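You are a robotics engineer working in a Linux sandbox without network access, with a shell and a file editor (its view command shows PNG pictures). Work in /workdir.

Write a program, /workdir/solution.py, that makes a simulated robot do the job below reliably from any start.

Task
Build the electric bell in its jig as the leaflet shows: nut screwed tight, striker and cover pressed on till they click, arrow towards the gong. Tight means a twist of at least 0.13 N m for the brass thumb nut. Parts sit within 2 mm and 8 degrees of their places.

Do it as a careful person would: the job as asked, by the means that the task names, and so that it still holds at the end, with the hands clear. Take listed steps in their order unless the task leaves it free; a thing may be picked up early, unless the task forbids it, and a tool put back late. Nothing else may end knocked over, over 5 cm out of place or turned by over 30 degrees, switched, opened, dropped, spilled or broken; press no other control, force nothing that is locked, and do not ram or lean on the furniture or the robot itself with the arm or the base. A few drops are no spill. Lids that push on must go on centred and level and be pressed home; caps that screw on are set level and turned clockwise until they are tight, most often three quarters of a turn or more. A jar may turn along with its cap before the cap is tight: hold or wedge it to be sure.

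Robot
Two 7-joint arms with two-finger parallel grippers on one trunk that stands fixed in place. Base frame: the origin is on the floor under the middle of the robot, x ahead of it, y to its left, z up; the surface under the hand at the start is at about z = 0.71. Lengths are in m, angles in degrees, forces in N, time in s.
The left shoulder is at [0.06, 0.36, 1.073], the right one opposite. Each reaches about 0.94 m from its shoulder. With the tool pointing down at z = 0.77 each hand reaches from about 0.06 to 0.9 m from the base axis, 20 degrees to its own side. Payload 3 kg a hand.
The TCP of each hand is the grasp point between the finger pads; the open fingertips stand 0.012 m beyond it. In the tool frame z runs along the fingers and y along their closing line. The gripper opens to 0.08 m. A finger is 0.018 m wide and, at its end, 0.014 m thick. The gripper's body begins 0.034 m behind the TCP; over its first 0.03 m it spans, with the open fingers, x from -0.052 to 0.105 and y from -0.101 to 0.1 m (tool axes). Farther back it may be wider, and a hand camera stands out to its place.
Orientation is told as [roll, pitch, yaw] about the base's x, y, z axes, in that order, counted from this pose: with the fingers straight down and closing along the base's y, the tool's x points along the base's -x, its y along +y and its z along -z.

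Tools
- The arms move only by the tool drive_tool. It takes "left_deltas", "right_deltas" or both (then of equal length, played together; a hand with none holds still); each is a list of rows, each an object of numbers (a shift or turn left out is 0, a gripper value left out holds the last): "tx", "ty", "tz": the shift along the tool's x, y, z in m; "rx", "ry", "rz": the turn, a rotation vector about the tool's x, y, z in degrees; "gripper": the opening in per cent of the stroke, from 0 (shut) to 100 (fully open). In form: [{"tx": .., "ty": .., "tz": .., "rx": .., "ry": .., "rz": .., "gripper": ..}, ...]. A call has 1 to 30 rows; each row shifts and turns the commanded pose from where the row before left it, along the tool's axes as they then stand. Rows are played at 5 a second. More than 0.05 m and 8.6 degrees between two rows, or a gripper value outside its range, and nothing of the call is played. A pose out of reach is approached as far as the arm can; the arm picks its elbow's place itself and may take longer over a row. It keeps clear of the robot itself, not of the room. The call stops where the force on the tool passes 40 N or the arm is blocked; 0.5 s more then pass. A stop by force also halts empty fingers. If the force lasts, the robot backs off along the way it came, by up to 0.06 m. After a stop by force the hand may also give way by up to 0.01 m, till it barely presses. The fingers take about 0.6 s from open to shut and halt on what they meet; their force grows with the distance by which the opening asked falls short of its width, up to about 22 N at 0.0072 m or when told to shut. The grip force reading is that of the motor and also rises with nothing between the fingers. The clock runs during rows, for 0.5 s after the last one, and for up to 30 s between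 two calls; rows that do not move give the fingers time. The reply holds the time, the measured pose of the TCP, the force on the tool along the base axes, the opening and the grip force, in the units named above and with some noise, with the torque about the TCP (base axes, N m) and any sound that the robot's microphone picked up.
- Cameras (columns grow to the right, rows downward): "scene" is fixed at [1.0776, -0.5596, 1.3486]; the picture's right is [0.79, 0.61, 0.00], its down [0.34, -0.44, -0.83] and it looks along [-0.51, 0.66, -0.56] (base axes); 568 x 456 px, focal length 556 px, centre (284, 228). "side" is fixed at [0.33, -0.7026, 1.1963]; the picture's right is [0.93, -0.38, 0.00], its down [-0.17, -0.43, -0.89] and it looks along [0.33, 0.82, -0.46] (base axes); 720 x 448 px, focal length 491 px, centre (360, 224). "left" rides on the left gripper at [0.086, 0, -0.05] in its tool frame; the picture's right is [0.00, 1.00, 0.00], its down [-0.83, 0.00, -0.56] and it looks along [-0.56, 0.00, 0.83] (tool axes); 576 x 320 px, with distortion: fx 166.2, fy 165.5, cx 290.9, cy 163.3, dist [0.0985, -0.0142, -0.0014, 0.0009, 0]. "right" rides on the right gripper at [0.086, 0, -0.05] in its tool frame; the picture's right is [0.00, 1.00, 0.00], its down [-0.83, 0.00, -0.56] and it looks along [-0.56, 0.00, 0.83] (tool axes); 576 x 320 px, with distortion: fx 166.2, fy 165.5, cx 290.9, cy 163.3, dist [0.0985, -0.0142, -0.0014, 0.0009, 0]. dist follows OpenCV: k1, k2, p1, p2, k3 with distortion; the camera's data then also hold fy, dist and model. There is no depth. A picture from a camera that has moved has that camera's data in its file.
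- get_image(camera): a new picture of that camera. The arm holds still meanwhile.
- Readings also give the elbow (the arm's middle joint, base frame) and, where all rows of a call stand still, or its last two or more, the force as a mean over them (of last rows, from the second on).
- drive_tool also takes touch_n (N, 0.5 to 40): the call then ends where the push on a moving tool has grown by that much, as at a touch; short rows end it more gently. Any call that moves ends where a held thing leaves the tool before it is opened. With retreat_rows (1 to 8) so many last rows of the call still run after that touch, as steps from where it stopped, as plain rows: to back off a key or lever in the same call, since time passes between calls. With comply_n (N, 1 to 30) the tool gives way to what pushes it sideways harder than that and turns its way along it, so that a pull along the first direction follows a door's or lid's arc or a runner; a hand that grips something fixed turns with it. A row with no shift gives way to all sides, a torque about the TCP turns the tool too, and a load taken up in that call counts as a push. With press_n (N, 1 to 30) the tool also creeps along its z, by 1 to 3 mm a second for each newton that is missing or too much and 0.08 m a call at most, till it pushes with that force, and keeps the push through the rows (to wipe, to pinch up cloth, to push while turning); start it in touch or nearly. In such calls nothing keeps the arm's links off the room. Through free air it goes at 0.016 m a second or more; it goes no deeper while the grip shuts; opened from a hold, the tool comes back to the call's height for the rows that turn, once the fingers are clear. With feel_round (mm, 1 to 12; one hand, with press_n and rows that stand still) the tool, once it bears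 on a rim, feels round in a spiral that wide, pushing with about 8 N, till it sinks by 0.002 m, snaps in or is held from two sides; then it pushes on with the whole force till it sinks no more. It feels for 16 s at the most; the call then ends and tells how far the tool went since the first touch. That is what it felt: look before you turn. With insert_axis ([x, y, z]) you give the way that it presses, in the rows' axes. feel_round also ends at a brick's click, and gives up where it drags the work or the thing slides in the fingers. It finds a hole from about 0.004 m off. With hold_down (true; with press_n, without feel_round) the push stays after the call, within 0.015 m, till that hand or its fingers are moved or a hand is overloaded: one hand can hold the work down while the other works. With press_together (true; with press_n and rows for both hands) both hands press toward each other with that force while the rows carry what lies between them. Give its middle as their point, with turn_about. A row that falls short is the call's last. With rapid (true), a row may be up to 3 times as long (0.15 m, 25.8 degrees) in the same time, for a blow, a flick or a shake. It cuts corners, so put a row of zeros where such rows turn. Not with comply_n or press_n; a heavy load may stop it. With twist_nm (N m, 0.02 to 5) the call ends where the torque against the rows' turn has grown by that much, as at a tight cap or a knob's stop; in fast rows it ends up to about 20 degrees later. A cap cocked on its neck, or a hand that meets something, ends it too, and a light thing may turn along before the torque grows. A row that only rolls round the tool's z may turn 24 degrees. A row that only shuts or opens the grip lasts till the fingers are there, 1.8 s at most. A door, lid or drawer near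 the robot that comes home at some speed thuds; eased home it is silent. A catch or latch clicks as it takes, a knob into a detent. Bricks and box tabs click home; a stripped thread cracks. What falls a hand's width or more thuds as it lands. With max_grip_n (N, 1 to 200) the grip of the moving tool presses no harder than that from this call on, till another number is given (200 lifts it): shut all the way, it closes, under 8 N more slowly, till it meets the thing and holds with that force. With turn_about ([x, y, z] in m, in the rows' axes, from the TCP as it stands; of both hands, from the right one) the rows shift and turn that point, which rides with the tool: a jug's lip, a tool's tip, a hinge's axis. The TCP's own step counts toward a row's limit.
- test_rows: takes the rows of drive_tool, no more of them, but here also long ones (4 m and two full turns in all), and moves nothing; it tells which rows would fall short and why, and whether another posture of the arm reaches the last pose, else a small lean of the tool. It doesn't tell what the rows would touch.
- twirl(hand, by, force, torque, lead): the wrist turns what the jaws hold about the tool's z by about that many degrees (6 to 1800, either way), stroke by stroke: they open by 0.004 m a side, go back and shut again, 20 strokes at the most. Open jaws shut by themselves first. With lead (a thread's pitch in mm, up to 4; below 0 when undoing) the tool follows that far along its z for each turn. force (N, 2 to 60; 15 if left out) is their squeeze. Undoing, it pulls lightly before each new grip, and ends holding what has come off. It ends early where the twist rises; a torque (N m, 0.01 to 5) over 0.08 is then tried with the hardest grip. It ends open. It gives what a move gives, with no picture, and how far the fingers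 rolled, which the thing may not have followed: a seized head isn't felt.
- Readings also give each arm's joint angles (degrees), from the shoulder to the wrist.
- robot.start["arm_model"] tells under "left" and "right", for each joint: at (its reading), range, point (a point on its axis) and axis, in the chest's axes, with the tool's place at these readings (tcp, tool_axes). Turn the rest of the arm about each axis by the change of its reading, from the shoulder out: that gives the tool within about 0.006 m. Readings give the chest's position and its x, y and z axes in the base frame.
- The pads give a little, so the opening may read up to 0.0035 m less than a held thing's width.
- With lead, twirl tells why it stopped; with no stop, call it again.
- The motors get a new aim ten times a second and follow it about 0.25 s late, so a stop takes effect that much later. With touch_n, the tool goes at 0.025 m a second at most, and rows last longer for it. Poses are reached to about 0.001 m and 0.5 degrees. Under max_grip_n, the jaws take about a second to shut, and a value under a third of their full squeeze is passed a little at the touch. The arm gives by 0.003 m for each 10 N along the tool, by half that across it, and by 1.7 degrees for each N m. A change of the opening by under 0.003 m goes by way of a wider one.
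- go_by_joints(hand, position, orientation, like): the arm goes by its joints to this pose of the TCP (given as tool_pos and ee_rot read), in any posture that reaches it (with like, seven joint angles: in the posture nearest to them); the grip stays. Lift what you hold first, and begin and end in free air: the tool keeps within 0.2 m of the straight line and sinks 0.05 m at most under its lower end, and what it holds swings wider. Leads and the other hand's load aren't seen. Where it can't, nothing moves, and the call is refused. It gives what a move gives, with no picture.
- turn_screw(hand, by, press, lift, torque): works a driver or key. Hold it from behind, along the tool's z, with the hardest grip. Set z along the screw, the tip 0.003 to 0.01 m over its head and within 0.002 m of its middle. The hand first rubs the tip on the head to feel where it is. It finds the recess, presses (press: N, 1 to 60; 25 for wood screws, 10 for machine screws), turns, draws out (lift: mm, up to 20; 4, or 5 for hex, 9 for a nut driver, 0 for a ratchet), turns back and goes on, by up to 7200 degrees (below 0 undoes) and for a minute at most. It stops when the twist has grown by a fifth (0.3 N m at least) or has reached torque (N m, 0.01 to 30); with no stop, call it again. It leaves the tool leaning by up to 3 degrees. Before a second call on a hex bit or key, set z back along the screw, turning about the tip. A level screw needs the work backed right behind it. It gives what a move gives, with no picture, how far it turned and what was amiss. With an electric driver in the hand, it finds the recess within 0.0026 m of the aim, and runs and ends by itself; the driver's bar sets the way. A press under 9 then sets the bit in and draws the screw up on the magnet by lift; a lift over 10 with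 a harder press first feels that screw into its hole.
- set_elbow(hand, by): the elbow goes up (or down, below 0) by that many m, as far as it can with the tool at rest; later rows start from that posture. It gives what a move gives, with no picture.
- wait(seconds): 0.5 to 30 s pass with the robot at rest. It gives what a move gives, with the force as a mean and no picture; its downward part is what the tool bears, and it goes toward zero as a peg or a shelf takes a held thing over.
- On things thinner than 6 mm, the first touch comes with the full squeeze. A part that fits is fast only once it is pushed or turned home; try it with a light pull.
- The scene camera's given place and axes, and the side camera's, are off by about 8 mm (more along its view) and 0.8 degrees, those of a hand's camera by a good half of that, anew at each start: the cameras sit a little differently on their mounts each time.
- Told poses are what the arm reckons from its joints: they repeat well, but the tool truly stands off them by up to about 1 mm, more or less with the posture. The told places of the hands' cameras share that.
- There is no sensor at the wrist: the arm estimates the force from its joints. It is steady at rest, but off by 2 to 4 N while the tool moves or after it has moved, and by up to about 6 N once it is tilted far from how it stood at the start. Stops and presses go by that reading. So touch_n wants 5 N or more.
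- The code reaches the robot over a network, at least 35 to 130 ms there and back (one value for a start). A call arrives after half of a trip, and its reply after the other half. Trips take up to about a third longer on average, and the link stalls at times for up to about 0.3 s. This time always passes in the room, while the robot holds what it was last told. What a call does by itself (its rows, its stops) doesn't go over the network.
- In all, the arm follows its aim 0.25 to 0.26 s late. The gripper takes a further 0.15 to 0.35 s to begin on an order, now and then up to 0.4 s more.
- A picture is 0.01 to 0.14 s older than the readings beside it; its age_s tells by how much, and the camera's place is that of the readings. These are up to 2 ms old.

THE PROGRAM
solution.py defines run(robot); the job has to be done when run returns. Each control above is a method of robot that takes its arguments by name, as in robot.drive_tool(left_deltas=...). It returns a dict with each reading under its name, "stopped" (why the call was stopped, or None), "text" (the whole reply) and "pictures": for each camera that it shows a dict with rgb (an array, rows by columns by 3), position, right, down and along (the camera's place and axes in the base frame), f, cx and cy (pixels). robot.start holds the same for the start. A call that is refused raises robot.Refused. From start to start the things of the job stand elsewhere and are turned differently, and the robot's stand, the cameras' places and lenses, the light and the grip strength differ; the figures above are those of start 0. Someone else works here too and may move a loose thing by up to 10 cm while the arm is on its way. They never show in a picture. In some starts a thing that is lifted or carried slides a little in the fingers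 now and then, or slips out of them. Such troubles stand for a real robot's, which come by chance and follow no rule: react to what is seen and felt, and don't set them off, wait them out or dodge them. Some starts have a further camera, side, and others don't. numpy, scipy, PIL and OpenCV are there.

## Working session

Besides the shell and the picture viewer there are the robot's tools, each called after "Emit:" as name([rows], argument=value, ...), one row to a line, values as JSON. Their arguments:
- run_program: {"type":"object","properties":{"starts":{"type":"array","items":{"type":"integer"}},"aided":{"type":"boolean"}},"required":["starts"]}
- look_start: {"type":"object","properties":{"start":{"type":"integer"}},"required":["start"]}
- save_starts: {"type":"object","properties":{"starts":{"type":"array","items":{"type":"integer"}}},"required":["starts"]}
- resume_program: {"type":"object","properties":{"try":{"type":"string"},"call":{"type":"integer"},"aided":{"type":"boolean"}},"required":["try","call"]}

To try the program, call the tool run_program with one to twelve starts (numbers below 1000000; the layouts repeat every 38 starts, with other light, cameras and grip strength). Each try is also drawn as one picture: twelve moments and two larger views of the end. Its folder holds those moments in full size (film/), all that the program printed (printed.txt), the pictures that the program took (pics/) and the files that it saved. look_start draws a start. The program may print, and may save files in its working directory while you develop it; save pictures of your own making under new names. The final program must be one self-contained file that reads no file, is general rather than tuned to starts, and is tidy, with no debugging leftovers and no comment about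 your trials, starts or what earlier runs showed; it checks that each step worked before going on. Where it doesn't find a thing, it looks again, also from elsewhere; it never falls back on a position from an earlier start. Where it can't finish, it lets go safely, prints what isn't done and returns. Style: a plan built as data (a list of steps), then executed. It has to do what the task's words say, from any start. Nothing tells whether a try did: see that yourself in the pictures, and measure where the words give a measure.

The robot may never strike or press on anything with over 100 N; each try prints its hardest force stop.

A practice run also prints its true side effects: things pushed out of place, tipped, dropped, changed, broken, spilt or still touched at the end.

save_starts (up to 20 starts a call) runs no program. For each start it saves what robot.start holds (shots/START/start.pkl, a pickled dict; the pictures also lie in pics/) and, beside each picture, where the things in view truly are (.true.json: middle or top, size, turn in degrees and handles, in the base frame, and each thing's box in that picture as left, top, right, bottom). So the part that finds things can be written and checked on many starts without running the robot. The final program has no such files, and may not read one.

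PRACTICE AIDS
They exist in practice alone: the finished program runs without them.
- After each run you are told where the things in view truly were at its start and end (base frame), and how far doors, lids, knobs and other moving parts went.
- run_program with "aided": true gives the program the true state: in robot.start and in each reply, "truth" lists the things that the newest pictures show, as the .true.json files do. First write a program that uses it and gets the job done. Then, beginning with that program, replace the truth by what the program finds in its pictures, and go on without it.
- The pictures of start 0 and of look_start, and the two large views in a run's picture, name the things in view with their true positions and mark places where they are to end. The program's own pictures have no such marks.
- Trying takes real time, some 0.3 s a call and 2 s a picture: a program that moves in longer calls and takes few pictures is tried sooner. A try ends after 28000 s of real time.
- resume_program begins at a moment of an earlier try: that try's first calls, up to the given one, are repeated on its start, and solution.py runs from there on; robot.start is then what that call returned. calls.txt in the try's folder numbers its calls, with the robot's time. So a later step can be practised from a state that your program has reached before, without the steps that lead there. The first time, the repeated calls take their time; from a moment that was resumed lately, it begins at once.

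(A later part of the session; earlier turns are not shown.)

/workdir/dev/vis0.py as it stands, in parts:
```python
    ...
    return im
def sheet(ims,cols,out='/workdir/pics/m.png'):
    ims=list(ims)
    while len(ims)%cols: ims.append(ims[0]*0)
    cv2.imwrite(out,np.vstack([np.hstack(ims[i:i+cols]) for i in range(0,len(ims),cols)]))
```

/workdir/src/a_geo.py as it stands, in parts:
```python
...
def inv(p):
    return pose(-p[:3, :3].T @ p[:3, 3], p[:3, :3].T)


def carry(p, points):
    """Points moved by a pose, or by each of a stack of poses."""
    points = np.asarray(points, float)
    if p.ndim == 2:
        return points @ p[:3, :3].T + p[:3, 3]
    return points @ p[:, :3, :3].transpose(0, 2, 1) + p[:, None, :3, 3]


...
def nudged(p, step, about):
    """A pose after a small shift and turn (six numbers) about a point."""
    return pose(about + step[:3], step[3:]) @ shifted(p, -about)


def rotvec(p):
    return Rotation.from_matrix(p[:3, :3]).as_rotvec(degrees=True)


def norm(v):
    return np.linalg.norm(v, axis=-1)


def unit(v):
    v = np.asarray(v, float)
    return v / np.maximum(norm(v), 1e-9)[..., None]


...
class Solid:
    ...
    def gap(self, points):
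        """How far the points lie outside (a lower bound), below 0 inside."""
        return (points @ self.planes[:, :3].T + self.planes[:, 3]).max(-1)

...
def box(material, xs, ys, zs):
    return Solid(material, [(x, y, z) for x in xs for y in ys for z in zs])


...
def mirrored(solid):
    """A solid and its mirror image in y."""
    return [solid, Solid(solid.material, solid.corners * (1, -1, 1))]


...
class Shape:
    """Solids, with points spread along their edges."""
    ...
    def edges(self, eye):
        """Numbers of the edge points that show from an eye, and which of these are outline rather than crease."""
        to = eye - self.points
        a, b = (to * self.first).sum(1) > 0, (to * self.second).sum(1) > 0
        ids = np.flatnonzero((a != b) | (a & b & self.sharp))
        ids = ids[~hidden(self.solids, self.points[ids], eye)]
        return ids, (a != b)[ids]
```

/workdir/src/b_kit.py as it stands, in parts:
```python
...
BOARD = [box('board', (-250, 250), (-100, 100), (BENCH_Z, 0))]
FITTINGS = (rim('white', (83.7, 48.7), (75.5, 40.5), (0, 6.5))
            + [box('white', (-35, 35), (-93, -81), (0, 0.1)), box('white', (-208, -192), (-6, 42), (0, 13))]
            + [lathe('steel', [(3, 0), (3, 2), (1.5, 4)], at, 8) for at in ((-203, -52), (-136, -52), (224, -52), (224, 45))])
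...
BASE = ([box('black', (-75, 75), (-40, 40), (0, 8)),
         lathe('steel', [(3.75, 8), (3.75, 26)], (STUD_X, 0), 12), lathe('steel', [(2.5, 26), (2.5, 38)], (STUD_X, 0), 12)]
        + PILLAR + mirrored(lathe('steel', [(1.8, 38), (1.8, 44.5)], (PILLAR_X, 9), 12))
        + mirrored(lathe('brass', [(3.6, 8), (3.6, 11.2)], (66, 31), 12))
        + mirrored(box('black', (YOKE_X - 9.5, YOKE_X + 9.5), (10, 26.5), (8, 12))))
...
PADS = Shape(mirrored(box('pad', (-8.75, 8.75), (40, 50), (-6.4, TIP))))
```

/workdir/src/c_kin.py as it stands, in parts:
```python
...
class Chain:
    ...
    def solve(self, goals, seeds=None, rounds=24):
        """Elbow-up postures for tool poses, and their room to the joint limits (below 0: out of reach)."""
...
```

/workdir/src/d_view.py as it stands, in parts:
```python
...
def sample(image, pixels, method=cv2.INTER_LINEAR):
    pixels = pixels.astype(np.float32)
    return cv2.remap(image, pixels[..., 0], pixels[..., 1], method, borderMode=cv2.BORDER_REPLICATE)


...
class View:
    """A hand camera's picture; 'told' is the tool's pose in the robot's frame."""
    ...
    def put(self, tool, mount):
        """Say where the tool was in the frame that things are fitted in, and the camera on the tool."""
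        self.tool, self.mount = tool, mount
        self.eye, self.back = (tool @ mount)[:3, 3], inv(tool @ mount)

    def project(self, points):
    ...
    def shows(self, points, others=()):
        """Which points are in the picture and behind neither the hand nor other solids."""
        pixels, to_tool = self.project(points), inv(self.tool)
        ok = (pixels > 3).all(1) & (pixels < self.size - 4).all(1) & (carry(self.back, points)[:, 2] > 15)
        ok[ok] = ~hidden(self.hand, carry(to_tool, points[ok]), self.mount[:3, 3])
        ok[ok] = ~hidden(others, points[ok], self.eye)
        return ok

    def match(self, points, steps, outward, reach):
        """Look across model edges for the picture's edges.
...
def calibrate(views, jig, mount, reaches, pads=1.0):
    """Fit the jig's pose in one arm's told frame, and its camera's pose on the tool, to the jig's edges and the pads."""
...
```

```bash
cd /workdir && cat > dev/lib.py <<'E'
import sys,glob,pickle,os,time,json
for _f in sorted(glob.glob('/workdir/src/[a-z]_*.py')): exec(compile(open(_f).read(),_f,'exec'),globals())
np.set_printoptions(precision=2,suppress=True,linewidth=170)
def load(f):
    d=pickle.load(open(f,'rb')); v=View(d['picture'],d['told'],d['opening']); v.m0=v.mount
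    v.d=d; v.side=d['side']; v.name=os.path.basename(f)[:-4]; v.put(inv(d['jig'])@v.told,d['mount']); return v
def overlay(v,items,sc=5,size=(100,90),c=None,g=0.7,col=(0,255,0),r=14,label=''):
    uvs=[]
    for sh,T in items:
        i,_=sh.edges(carry(inv(T),v.eye)); P=carry(T,sh.points[i]); P=P[carry(v.back,P)[:,2]>10]; uvs.append(v.project(P))
    if c is None: c=(uvs[0].min(0)+uvs[0].max(0))/2
    elif len(c)==3: c=v.project(np.array([c],float))[0]
    o=np.array(c)-np.array(size)/2
    im=cv2.warpAffine(v.rgb,np.array([[sc,0,-o[0]*sc],[0,sc,-o[1]*sc]],float),(int(size[0]*sc),int(size[1]*sc)),flags=cv2.INTER_CUBIC)
    im=(255*(im/255.)**g).astype(np.uint8)[:,:,::-1].copy()
    for uv in uvs:
        for u in (uv-o)*sc: cv2.circle(im,(int(u[0]*16),int(u[1]*16)),r,col,-1,cv2.LINE_AA,4)
    cv2.putText(im,getattr(v,'name','')+' '+label,(3,14),0,.45,(0,255,255),1)
    return im
def full(v,items,sc=1.5,**k): return overlay(v,items,sc,(576,320),(288,160),r=k.pop('r',8),**k)
def sheet(ims,cols,out='/workdir/pics/m.png'):
    ims=list(ims)
    while len(ims)%cols: ims.append(ims[0]*0)
    cv2.imwrite(out,np.vstack([np.hstack(ims[i:i+cols]) for i in range(0,len(ims),cols)]))
def ortho(v,xs,ys,z,res=0.5):
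    X,Y=np.meshgrid(np.arange(*xs,res),np.arange(ys[1],ys[0],-res))
    return sample(v.rgb,v.project(np.stack([X,Y,X*0+z],-1)),cv2.INTER_CUBIC)[:,:,::-1].copy()
E
cat > dev/t5.py <<'E'
from lib import *
vs=[load(f) for f in sorted(glob.glob('/workdir/runs/008_start0/v*.pkl'))]
S=Shape(BOARD+FITTINGS+BASE,3)
for side in('right','left'):
    w=[v for v in vs if v.side==side]; cal=w[:9]
    J0,M0=w[-1].d['jig'],w[-1].d['mount']
    for pads in(1,0,30):
        for sub in (cal,cal[:4],cal[1:3],[cal[1],cal[7],cal[8]],cal[1:2]):
            J,M,q=calibrate(sub,J0,M0,(2,1.5,1.5,1.5,1.5,1.5),pads)
            print(side,pads,len(sub),round(q,2),J[:3,3],rotvec(J),M[:3,3],rotvec(inv(w[0].m0)@M))
    for v in w: v.put(inv(J0)@v.told,M0)
sheet([full(v,[(S,np.eye(4)),(PADS,v.tool)]) for v in (vs[1],vs[9],vs[12],vs[14],vs[22],vs[23])],2)
E
cd dev && python3 t5.py
```

```text
right 1 9 0.6 [534.85 -27.28 725.67] [ -0.04   0.08 -90.  ] [ 85.87   0.26 -45.32] [0.27 0.13 0.11]
right 1 4 0.66 [534.94 -27.29 725.76] [ -0.03   0.11 -89.97] [ 86.05   0.21 -45.27] [0.2  0.15 0.1 ]
right 1 2 0.68 [534.8  -27.31 726.06] [  0.07   0.07 -89.71] [ 86.13  -0.2  -45.09] [ 0.08  0.3  -0.04]
right 1 3 0.56 [534.69 -27.58 725.83] [ -0.02   0.09 -89.82] [ 86.    -0.03 -45.3 ] [ 0.23  0.22 -0.  ]
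right 1 1 0.81 [534.61 -27.33 726.05] [  0.05   0.06 -89.66] [ 86.1   -0.29 -45.1 ] [ 0.08  0.31 -0.11]
right 0 9 0.7 [535.05 -27.23 724.34] [ -0.07   0.08 -89.99] [ 85.42   0.38 -44.07] [0.29 0.11 0.1 ]
right 0 4 0.74 [535.15 -27.27 722.53] [ -0.05   0.12 -90.  ] [ 85.28   0.34 -42.16] [0.21 0.13 0.14]
right 0 2 0.77 [534.79 -27.8  725.94] [ -0.03   0.06 -89.77] [ 85.79  -0.45 -45.18] [ 0.13  0.2  -0.03]
right 0 3 0.71 [534.93 -27.28 725.04] [ -0.08   0.1  -89.79] [ 85.33   0.04 -44.59] [ 0.27  0.21 -0.04]
right 0 1 0.8 [534.83 -27.49 726.28] [ -0.01   0.01 -89.95] [ 85.89   0.26 -45.31] [0.08 0.09 0.09]
right 30 9 0.58 [534.77 -27.36 725.68] [ -0.01   0.07 -89.92] [ 86.08   0.09 -45.28] [0.23 0.19 0.04]
right 30 4 0.65 [534.98 -27.24 725.75] [  0.03   0.13 -89.85] [ 86.09  -0.04 -45.22] [0.17 0.25 0.02]
right 30 2 0.64 [534.94 -27.24 726.08] [  0.23   0.05 -89.44] [ 86.19  -0.86 -44.98] [-0.    0.57 -0.2 ]
right 30 3 0.56 [534.68 -27.43 725.81] [  0.01   0.13 -89.52] [ 86.1   -0.65 -45.21] [ 0.17  0.47 -0.18]
right 30 1 0.78 [534.72 -26.88 725.98] [  0.32   0.23 -88.89] [ 86.12  -2.06 -44.99] [ 0.01  1.04 -0.56]
left 1 9 0.62 [534.86 -26.95 725.79] [ -0.03   0.04 -90.12] [ 90.49   0.58 -51.96] [-0.21 -0.11 -0.02]
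left 1 4 0.68 [534.76 -26.93 726.  ] [ -0.     0.09 -90.05] [ 90.81   0.45 -52.04] [-0.24 -0.05 -0.05]
left 1 2 0.61 [534.6  -26.61 726.12] [  0.03   0.09 -89.8 ] [ 90.97   0.02 -51.93] [-0.28  0.08 -0.23]
left 1 3 0.54 [534.73 -26.53 725.97] [ -0.06  -0.03 -90.17] [ 90.83   0.77 -52.03] [-0.24 -0.18  0.01]
left 1 1 0.8 [534.36 -26.92 726.11] [  0.03   0.01 -90.44] [ 91.04   1.29 -51.8 ] [-0.36 -0.34  0.27]
left 0 9 0.76 [535.15 -26.97 724.58] [ -0.04   0.03 -90.09] [ 89.92   0.58 -50.83] [-0.19 -0.11 -0.05]
left 0 4 0.8 [535.2  -27.01 724.55] [ -0.02   0.08 -89.99] [ 89.97   0.31 -50.75] [-0.24 -0.04 -0.11]
left 0 2 0.8 [534.9  -27.19 725.63] [ -0.06   0.05 -89.85] [ 90.26  -0.04 -51.62] [-0.26 -0.04 -0.22]
left 0 3 0.74 [535.05 -27.01 725.31] [ -0.07   0.02 -90.09] [ 89.9    0.67 -51.48] [-0.19 -0.14 -0.05]
left 0 1 0.8 [534.79 -26.98 725.97] [ -0.     0.01 -90.05] [ 90.54   0.58 -51.71] [-0.33 -0.15 -0.06]
left 30 9 0.56 [534.62 -26.93 725.9 ] [  0.01  -0.01 -90.09] [ 91.06   0.55 -51.93] [-0.28 -0.09 -0.05]
left 30 4 0.64 [534.62 -26.92 726.  ] [ -0.     0.09 -90.08] [ 91.     0.51 -52.  ] [-0.25 -0.07 -0.03]
left 30 2 0.54 [534.57 -26.46 726.14] [  0.05   0.16 -90.11] [ 90.98   0.5  -51.98] [-0.24 -0.03  0.06]
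left 30 3 0.54 [534.7  -26.79 725.86] [ -0.03  -0.05 -90.26] [ 91.06   0.92 -51.91] [-0.31 -0.23  0.07]
left 30 1 0.72 [535.25 -27.24 726.23] [  0.23  -0.5  -90.91] [ 91.47   2.43 -50.94] [-0.92 -0.8   0.54]
```

View /workdir/pics/m.png

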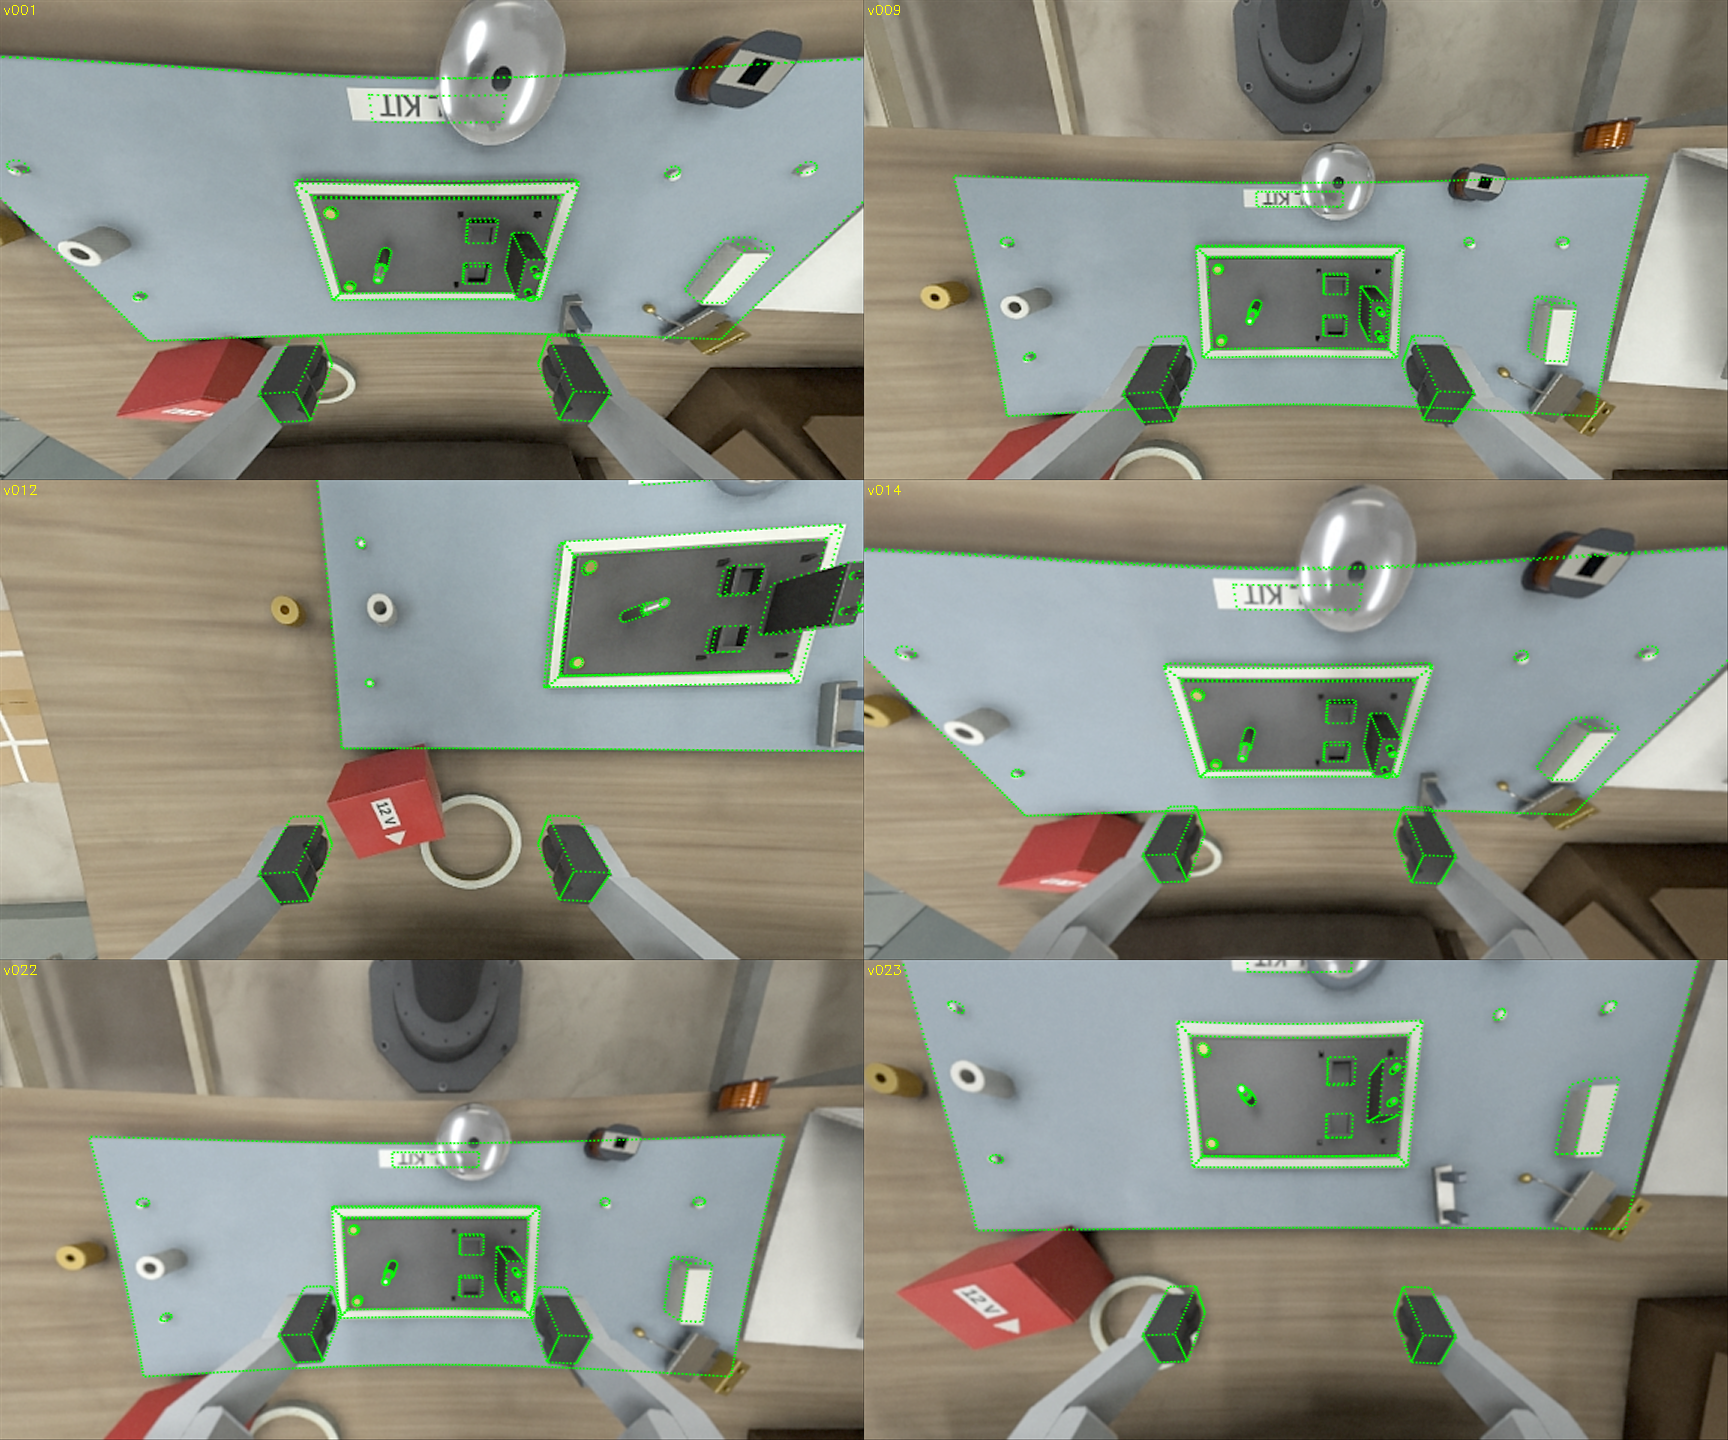

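```bash
cd /workdir && cat > dev/t6.py <<'E'
from lib import *
vs=[load(f) for f in sorted(glob.glob('/workdir/runs/008_start0/v*.pkl'))]
ims=[]
for side in('right','left'):
    w=[v for v in vs if v.side==side]; cal=w[:9]
    J,M,q=calibrate(cal,w[-1].d['jig'],w[-1].d['mount'],(2,1.5,1.5,1.5,1.5,1.5),0)
    v=w[-1]; v.put(np.eye(4),M); v.rgb=np.median([x.rgb for x in w],0).astype(np.uint8)
    ims+=[overlay(v,[(PADS,v.tool)],9,(90,85),c,r=20) for c in((192,250),(388,250))]
sheet(ims,2)
E
cd dev && python3 t6.py
```

```text
(no output)
```

View /workdir/pics/m.png

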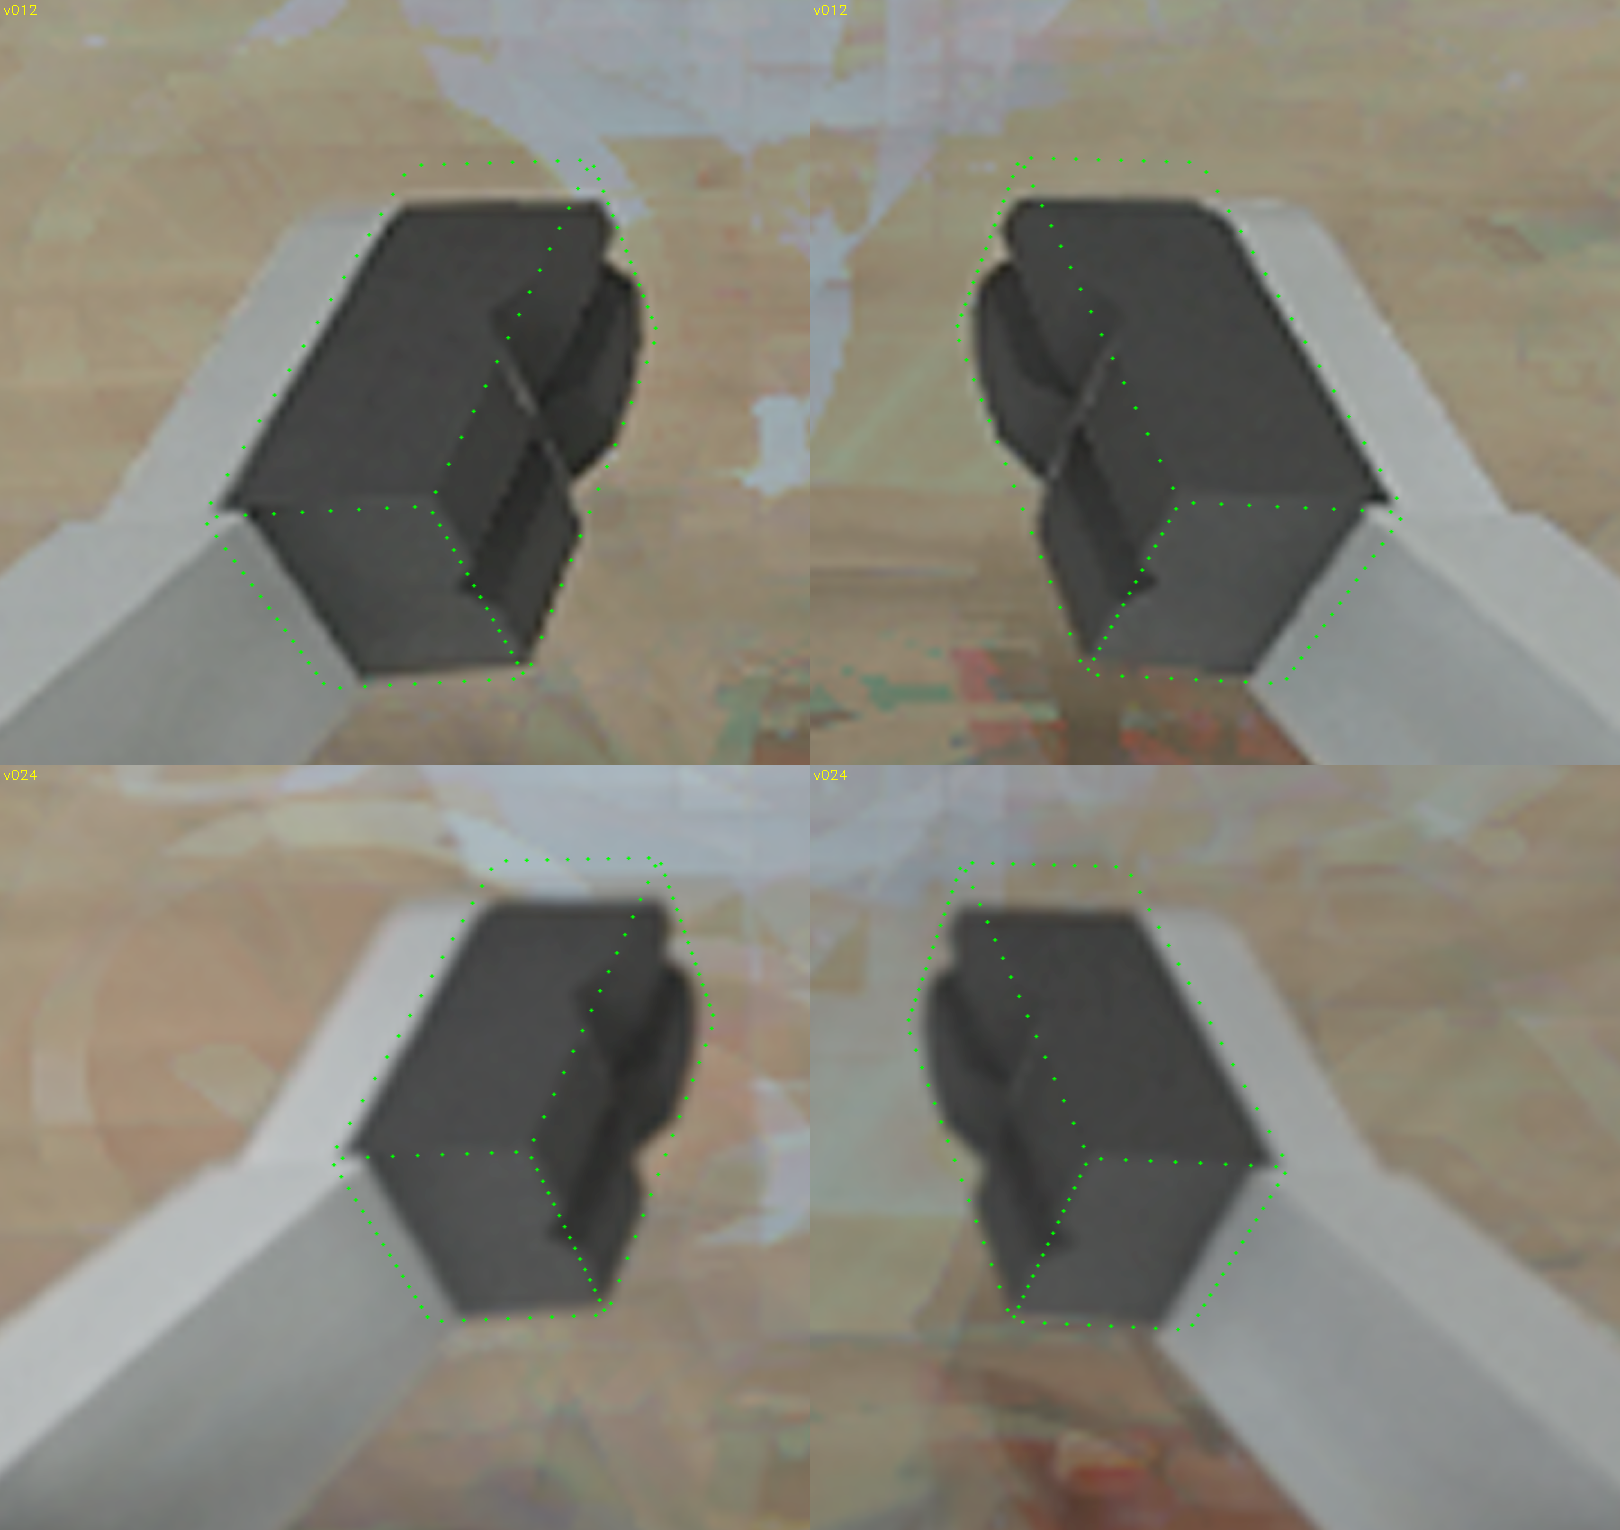

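```bash
cd /workdir && ls runs/008_start0/pics | head -20; ls runs/008_start0/pics | wc -l; head -20 runs/008_start0/calls.txt | cut -c1-220; cat runs/004_start0/printed.txt | head -40 | cut -c1-300; ps aux --sort=-%cpu | head -8
```

```text
000_left.json
000_left.png
000_right.json
000_right.png
000_scene.json
000_scene.png
000_side.json
000_side.png
005_right.json
005_right.png
008_right.json
008_right.png
012_right.json
012_right.png
016_right.json
016_right.png
019_right.json
019_right.png
023_right.json
023_right.png
58
1 3.6 s drive_tool
2 5.9 s drive_tool
3 7.0 s wait
4 7.0 s get_image
5 8.7 s drive_tool
6 9.8 s wait
7 9.8 s get_image
8 12.8 s drive_tool
9 13.9 s wait
10 13.9 s get_image
11 17.7 s drive_tool
12 18.8 s wait
13 18.8 s get_image
14 22.2 s drive_tool
15 23.2 s wait
16 23.3 s get_image
17 27.0 s drive_tool
18 28.0 s wait
19 28.1 s get_image
20 31.7 s drive_tool
dict_keys(['stopped', 'text', 'time', 'left_tool_pos', 'left_ee_rot', 'left_wrist_force', 'left_ft_torque', 'left_gripper_width', 'left_grip_force', 'left_joint angles', 'left_elbow', 'right_tool_pos', 'right_ee_rot', 'right_wrist_force', 'right_ft_torque', 'right_gripper_width', 'right_grip_force',
[{'name': 'iron yoke', 'centre': [0.606, 0.086, 0.739], 'size': [0.012, 0.046, 0.029], 'yaw': -81.0, 'tilt': 0, 'foot_top_z': [0.725, 0.754]}, {'name': 'bell coil', 'centre': [0.438, 0.101, 0.734], 'size': [0.026, 0.024, 0.019], 'yaw': -102.0, 'tilt': 0, 'foot_top_z': [0.725, 0.744]}, {'name': 'bell
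right err mm [-0.4  0.2 -0.6] deg [ 0.2 -0.1  0. ] F [2.1, 1.5, -0.7] J [2.6, -17.0, -7.5, 140.3, -2.4, 56.5, -3.3] t 2.0 []
left err mm [-0.4 -1.  -0.2] deg [0.2 0.  0.1] F [1.2, -0.5, -0.3] J [9.7, -10.9, 15.3, 129.2, 3.1, 61.5, 23.4] t 3.7 []
[0.521      0.34596988 0.94735198] [ 1.90833281e-14 -2.43763704e+01  9.00000000e+01]
left err mm [0.3 0.5 0.2] deg [-0.1 -0.   0.1] F [1.0, -1.2, 0.7] J [-7.5, -15.2, 12.1, 133.6, 3.7, 61.3, 92.5] t 6.7 []
stopped stopped in row 4 (left hand): the force on the tool passed its limit at 47 N (the readings are from after the stop); the commanded pose is now the measured one
left err mm [ 3.7 -8.7 39.3] deg [-4.16 -2.43 -0.39] F [-0.7, -2.9, 5.0] J [-72.2, -36.7, 79.8, 140.4, 21.3, 48.5, 81.1] t 10.2 []
taken
dict_keys(['stopped', 'text', 'taken', 'truth', 'pictures'])
left err mm [0.  0.1 2. ] deg [-0.47  0.82 -0.13] F [-0.5, -2.3, -0.2] J [-56.7, -48.0, 56.5, 164.0, 20.8, 45.3, 65.2] t 11.7 []
left err mm [ 0.5 -0.   2.3] deg [0.32 0.   0.2 ] F [-1.1, -1.7, 6.1] J [-84.6, -33.8, 79.3, 142.2, 12.7, 42.6, 74.4] t 13.0 []
left err mm [-1.8  0.2 -2.4] deg [0.32 0.36 0.17] F [0.0, -0.9, 0.2] J [-118.4, -36.9, 108.3, 116.2, 13.5, 49.3, 76.0] t 14.2 []
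stopped stopped in row 6 (left hand): the force on the tool passed its limit at 42 N (the readings are from after the stop); the commanded pose is now the measured one
left err mm [71.1  8.6 24.3] deg [-1.17 -1.84 -0.11] F [1.2, -2.4, 2.1] J [-69.5, -34.9, 72.2, 155.5, 17.1, 35.7, 76.2] t 16.1 []
stopped stopped in row 2 (left hand): the force on the tool passed its limit at 40 N (the readings are from after the stop); the commanded pose is now the measured one
left err mm [-54.3   7.9  24. ] deg [-0.97 -1.56 -0.29] F [0.8, -1.7, 3.2] J [-70.9, -34.5, 73.5, 154.5, 16.5, 35.8, 76.6] t 17.0 []
stopped stopped in row 5 (left hand): the force on the tool passed its limit at 40 N (the readings are from after the stop); the commanded pose is now the measured one
left err mm [-82.2  -0.6  20.9] deg [-1.18 -0.28  0.18] F [1.3, -1.1, 6.2] J [-100.1, -30.9, 98.7, 134.7, 11.3, 40.5, 81.7] t 18.4 []
stopped stopped in row 2 (left hand): the force on the tool passed its limit at 46 N (the readings are from after the stop); the commanded pose is now the measured one
left err mm [158.5  28.7  74.5] deg [-2.26 -1.58  0.43] F [1.9, -1.4, 5.8] J [-93.2, -29.4, 92.6, 139.2, 11.7, 38.5, 81.8] t 19.5 []
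stopped stopped in row 2 (left hand): the force on the tool passed its limit at 40 N (the readings are from after the stop); the commanded pose is now the measured one
left err mm [28.9 28.4 74.5] deg [-2.16 -1.4   0.61] F [0.7, -2.5, 2.8] J [-93.4, -29.5, 92.8, 138.9, 11.7, 38.9, 81.9] t 20.4 []
stopped stopped in row 3 (left hand): the force on the tool passed its limit at 58 N (the readings are from after the stop); the commanded pose is now the measured one
left err mm [-69.   20.   66.2] deg [-0.1   1.46  2.86] F [1.8, -2.3, 5.4] J [-104.5, -33.5, 103.6, 130.0, 11.7, 45.0, 84.7] t 21.8 []
USER       PID %CPU %MEM    VSZ   RSS TTY      STAT START   TIME COMMAND
root         1  0.3  0.3  65180 12900 ?        S<Ll 12:27   0:10 /process_api --firecracker-init --addr 0.0.0.0:2024 --max-ws-buffer-size 32768 --block-local-connections --log-vsock-port 5002 --control-vsock-port 5001 --listen-vsock-port 2024 --tcp-readiness-only --auth-required
root       677  0.2  0.0      0     0 ?        I    12:28   0:07 [kdamond.0]
root      1399  0.0  0.0      0     0 ?        I    12:50   0:00 [kworker/0:2-mm_percpu_wq]
root      1714  0.0  0.0      0     0 ?        I    13:01   0:00 [kworker/1:1-cgroup_pidlist_destroy]
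root        15  0.0  0.0      0     0 ?        R    12:27   0:00 [rcu_preempt]
root        41  0.0  0.0      0     0 ?        S    12:27   0:00 [kcompactd0]
```

```bash
cd /workdir && mkdir -p dev/old && mv dev/{vis0,pfit,cal0,t1,t2,t3,t4,x1,x2}.py dev/old/ && cat > dev/pfit.py <<'E'
from lib import *
import inspect
def defs(fn): return {k:float(p.default) for k,p in inspect.signature(fn).parameters.items()}
def bary(sh):
    off=np.cumsum([0]+[len(s.corners) for s in sh.solids]); out=[]
    G=np.abs(np.array([s.gap(sh.points) for s in sh.solids]))
    for i,(p,st) in enumerate(zip(sh.points,sh.steps)):
        for o in np.argsort(G[:,i]):
            C=sh.solids[o].corners; d=unit(st); t=(C-p)@d; on=np.flatnonzero(norm(C-p-t[:,None]*d)<1e-4)
            if len(on)>1 and t[on].min()<0<t[on].max(): break
        a=on[t[on].argmin()];b=on[t[on].argmax()]
        out.append((off[o]+a,off[o]+b,-t[a]/(t[b]-t[a])))
    out=np.array(out); return out[:,0].astype(int),out[:,1].astype(int),out[:,2:]
def pfit(fn,insts,rngs,par=None,fix=(),prior=1.5,sig=(10,)*3+(20,)*3,vsig=(0.25,0.04),sp=1.2,keep=None,verbose=True):
    """insts: list of [T, views(, sig)]; shared shape parameters"""
    par={**defs(fn),**(par or {})}; par0=dict(par); free=[k for k in par if k not in fix]; m=len(free); n=m+6*len(insts)
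    T0=[i[0] for i in insts]; PL=np.diag(np.repeat(vsig,3)**2)
    for rng in rngs:
        sh=Shape(fn(**par),sp); a,b,t=bary(sh); dP=[]
        for k in free:
            C=np.vstack([s.corners for s in fn(**{**par,k:par[k]+0.01})]); dP.append(((C[a]*(1-t)+C[b]*t)-sh.points)/0.01)
        H=np.zeros((n,n)); g=np.zeros(n); rs=[]; fo=ex=0
        for j,I in enumerate(insts):
            T=I[0]; about=carry(T,sh.middle)
            for v in I[1]:
                ids,outl=sh.edges(carry(inv(T),v.eye)); P=carry(T,sh.points[ids])
                ok=v.shows(P) if keep is None else keep(sh,ids,outl)
                ids,outl,P=ids[ok],outl[ok],P[ok]
                if len(ids)<3: continue
                outw=(sh.first[ids]+sh.second[ids])*(sh.sign[ids]*outl)[:,None]
                r,G,c,L=v.match(P,sh.steps[ids]@T[:3,:3].T,outw@T[:3,:3].T,rng)
                tr=np.clip((c-.8)/6,0,1)/(1+(r/max(rng/3,.45))**2); w=tr*np.minimum(L,2)/.8; rs.append(r[tr>.1]); fo+=tr@L; ex+=L.sum()
                Jm=np.c_[np.stack([(d[ids]@T[:3,:3].T*G).sum(1) for d in dP],1) if m else np.zeros((len(G),0)),G,np.radians(np.cross(P-about,G))]
                Jv=np.c_[G,np.radians(np.cross(P-v.eye,G))]
                A=Jm.T@(Jm*w[:,None]); B=Jm.T@(Jv*w[:,None]); K=B@np.linalg.inv(Jv.T@(Jv*w[:,None])+np.linalg.inv(PL))
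                ix=np.r_[np.arange(m),m+6*j+np.arange(6)]
                H[np.ix_(ix,ix)]+=A-K@B.T; g[ix]+=Jm.T@(w*r)-K@(Jv.T@(w*r))
            s=np.array(I[2] if len(I)>2 else sig,float); ix=m+6*j+np.arange(6)
            H[ix,ix]+=1/s**2+0.05; g[ix]+=np.r_[about-carry(T0[j],sh.middle),rotvec(T@inv(T0[j]))]/s**2
        for j,k in enumerate(free): H[j,j]+=1/prior**2; g[j]+=(par[k]-par0[k])/prior**2
        d=-np.linalg.solve(H,g)
        for j,k in enumerate(free): par[k]+=d[j]
        for j,I in enumerate(insts): I[0]=nudged(I[0],d[m+6*j:][:6],carry(I[0],sh.middle))
    if verbose:
        sd=np.sqrt(np.diag(np.linalg.inv(H)))
        print(fn.__name__,'res %.2f found %.2f'%(np.median(np.abs(np.concatenate(rs))),fo/ex),' '.join('%s=%.2f(%.2f)'%(k,par[k],sd[j]) for j,k in enumerate(free)))
    return par
E
cat > dev/t7.py <<'E'
from pfit import *
vs=[load(f) for f in sorted(glob.glob('/workdir/runs/008_start0/v*.pkl'))]
def pad(a=8.75,b=8.75,yi=40,yo=50,yb=48.6,z0=-6.4,z1=8.5):
    return mirrored(box('pad',(-b,a),(yi,yb),(z0,z1)))+mirrored(box('pad',(a-.3,a),(yb,yo),(z0,z1)))
def keep(sh,ids,outl): return outl&((np.abs(sh.points[ids,1])>42)|(sh.points[ids,2]<-2))
W=[];ims=[]
for side in('right','left'):
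    w=[v for v in vs if v.side==side]; cal=w[:9]
    J,M,q=calibrate(cal,w[-1].d['jig'],w[-1].d['mount'],(2,1.5,1.5,1.5,1.5,1.5),0)
    for v in w: v.put(np.eye(4),M)
    p=pfit(pad,[[np.eye(4),w,(1e-3,)*6]],(4,3,2,1.5,1.5),vsig=(1e-3,1e-4),keep=keep,fix=('a',));W+=w
    v=w[-1]
    ims+=[overlay(v,[(Shape(pad(**p)),v.tool)],7,(90,85),c,r=20) for c in((192,250),(388,250))]
p=pfit(pad,[[np.eye(4),W,(1e-3,)*6]],(4,3,2,1.5,1.5),vsig=(1e-3,1e-4),keep=keep,fix=('a',))
p=pfit(pad,[[np.eye(4),W,(1e-3,)*6]],(4,3,2,1.5,1.5),vsig=(1e-3,1e-4),keep=keep,fix=('yi',))
sheet(ims,2)
E
cd dev && python3 t7.py
```

```text
pad res 0.20 found 0.79 b=10.43(0.08) yi=40.81(0.06) yo=49.64(0.02) yb=49.64(0.02) z0=-5.35(0.02) z1=9.36(0.03)
pad res 0.12 found 0.83 b=10.32(0.09) yi=40.82(0.06) yo=49.46(0.02) yb=49.45(0.02) z0=-5.54(0.03) z1=8.78(0.04)
pad res 0.21 found 0.74 b=10.40(0.06) yi=40.82(0.04) yo=49.56(0.02) yb=49.55(0.02) z0=-5.43(0.02) z1=9.08(0.03)
pad res 0.20 found 0.74 a=10.18(0.07) b=8.53(0.07) yo=48.66(0.05) yb=48.65(0.04) z0=-6.19(0.03) z1=8.05(0.06)
```

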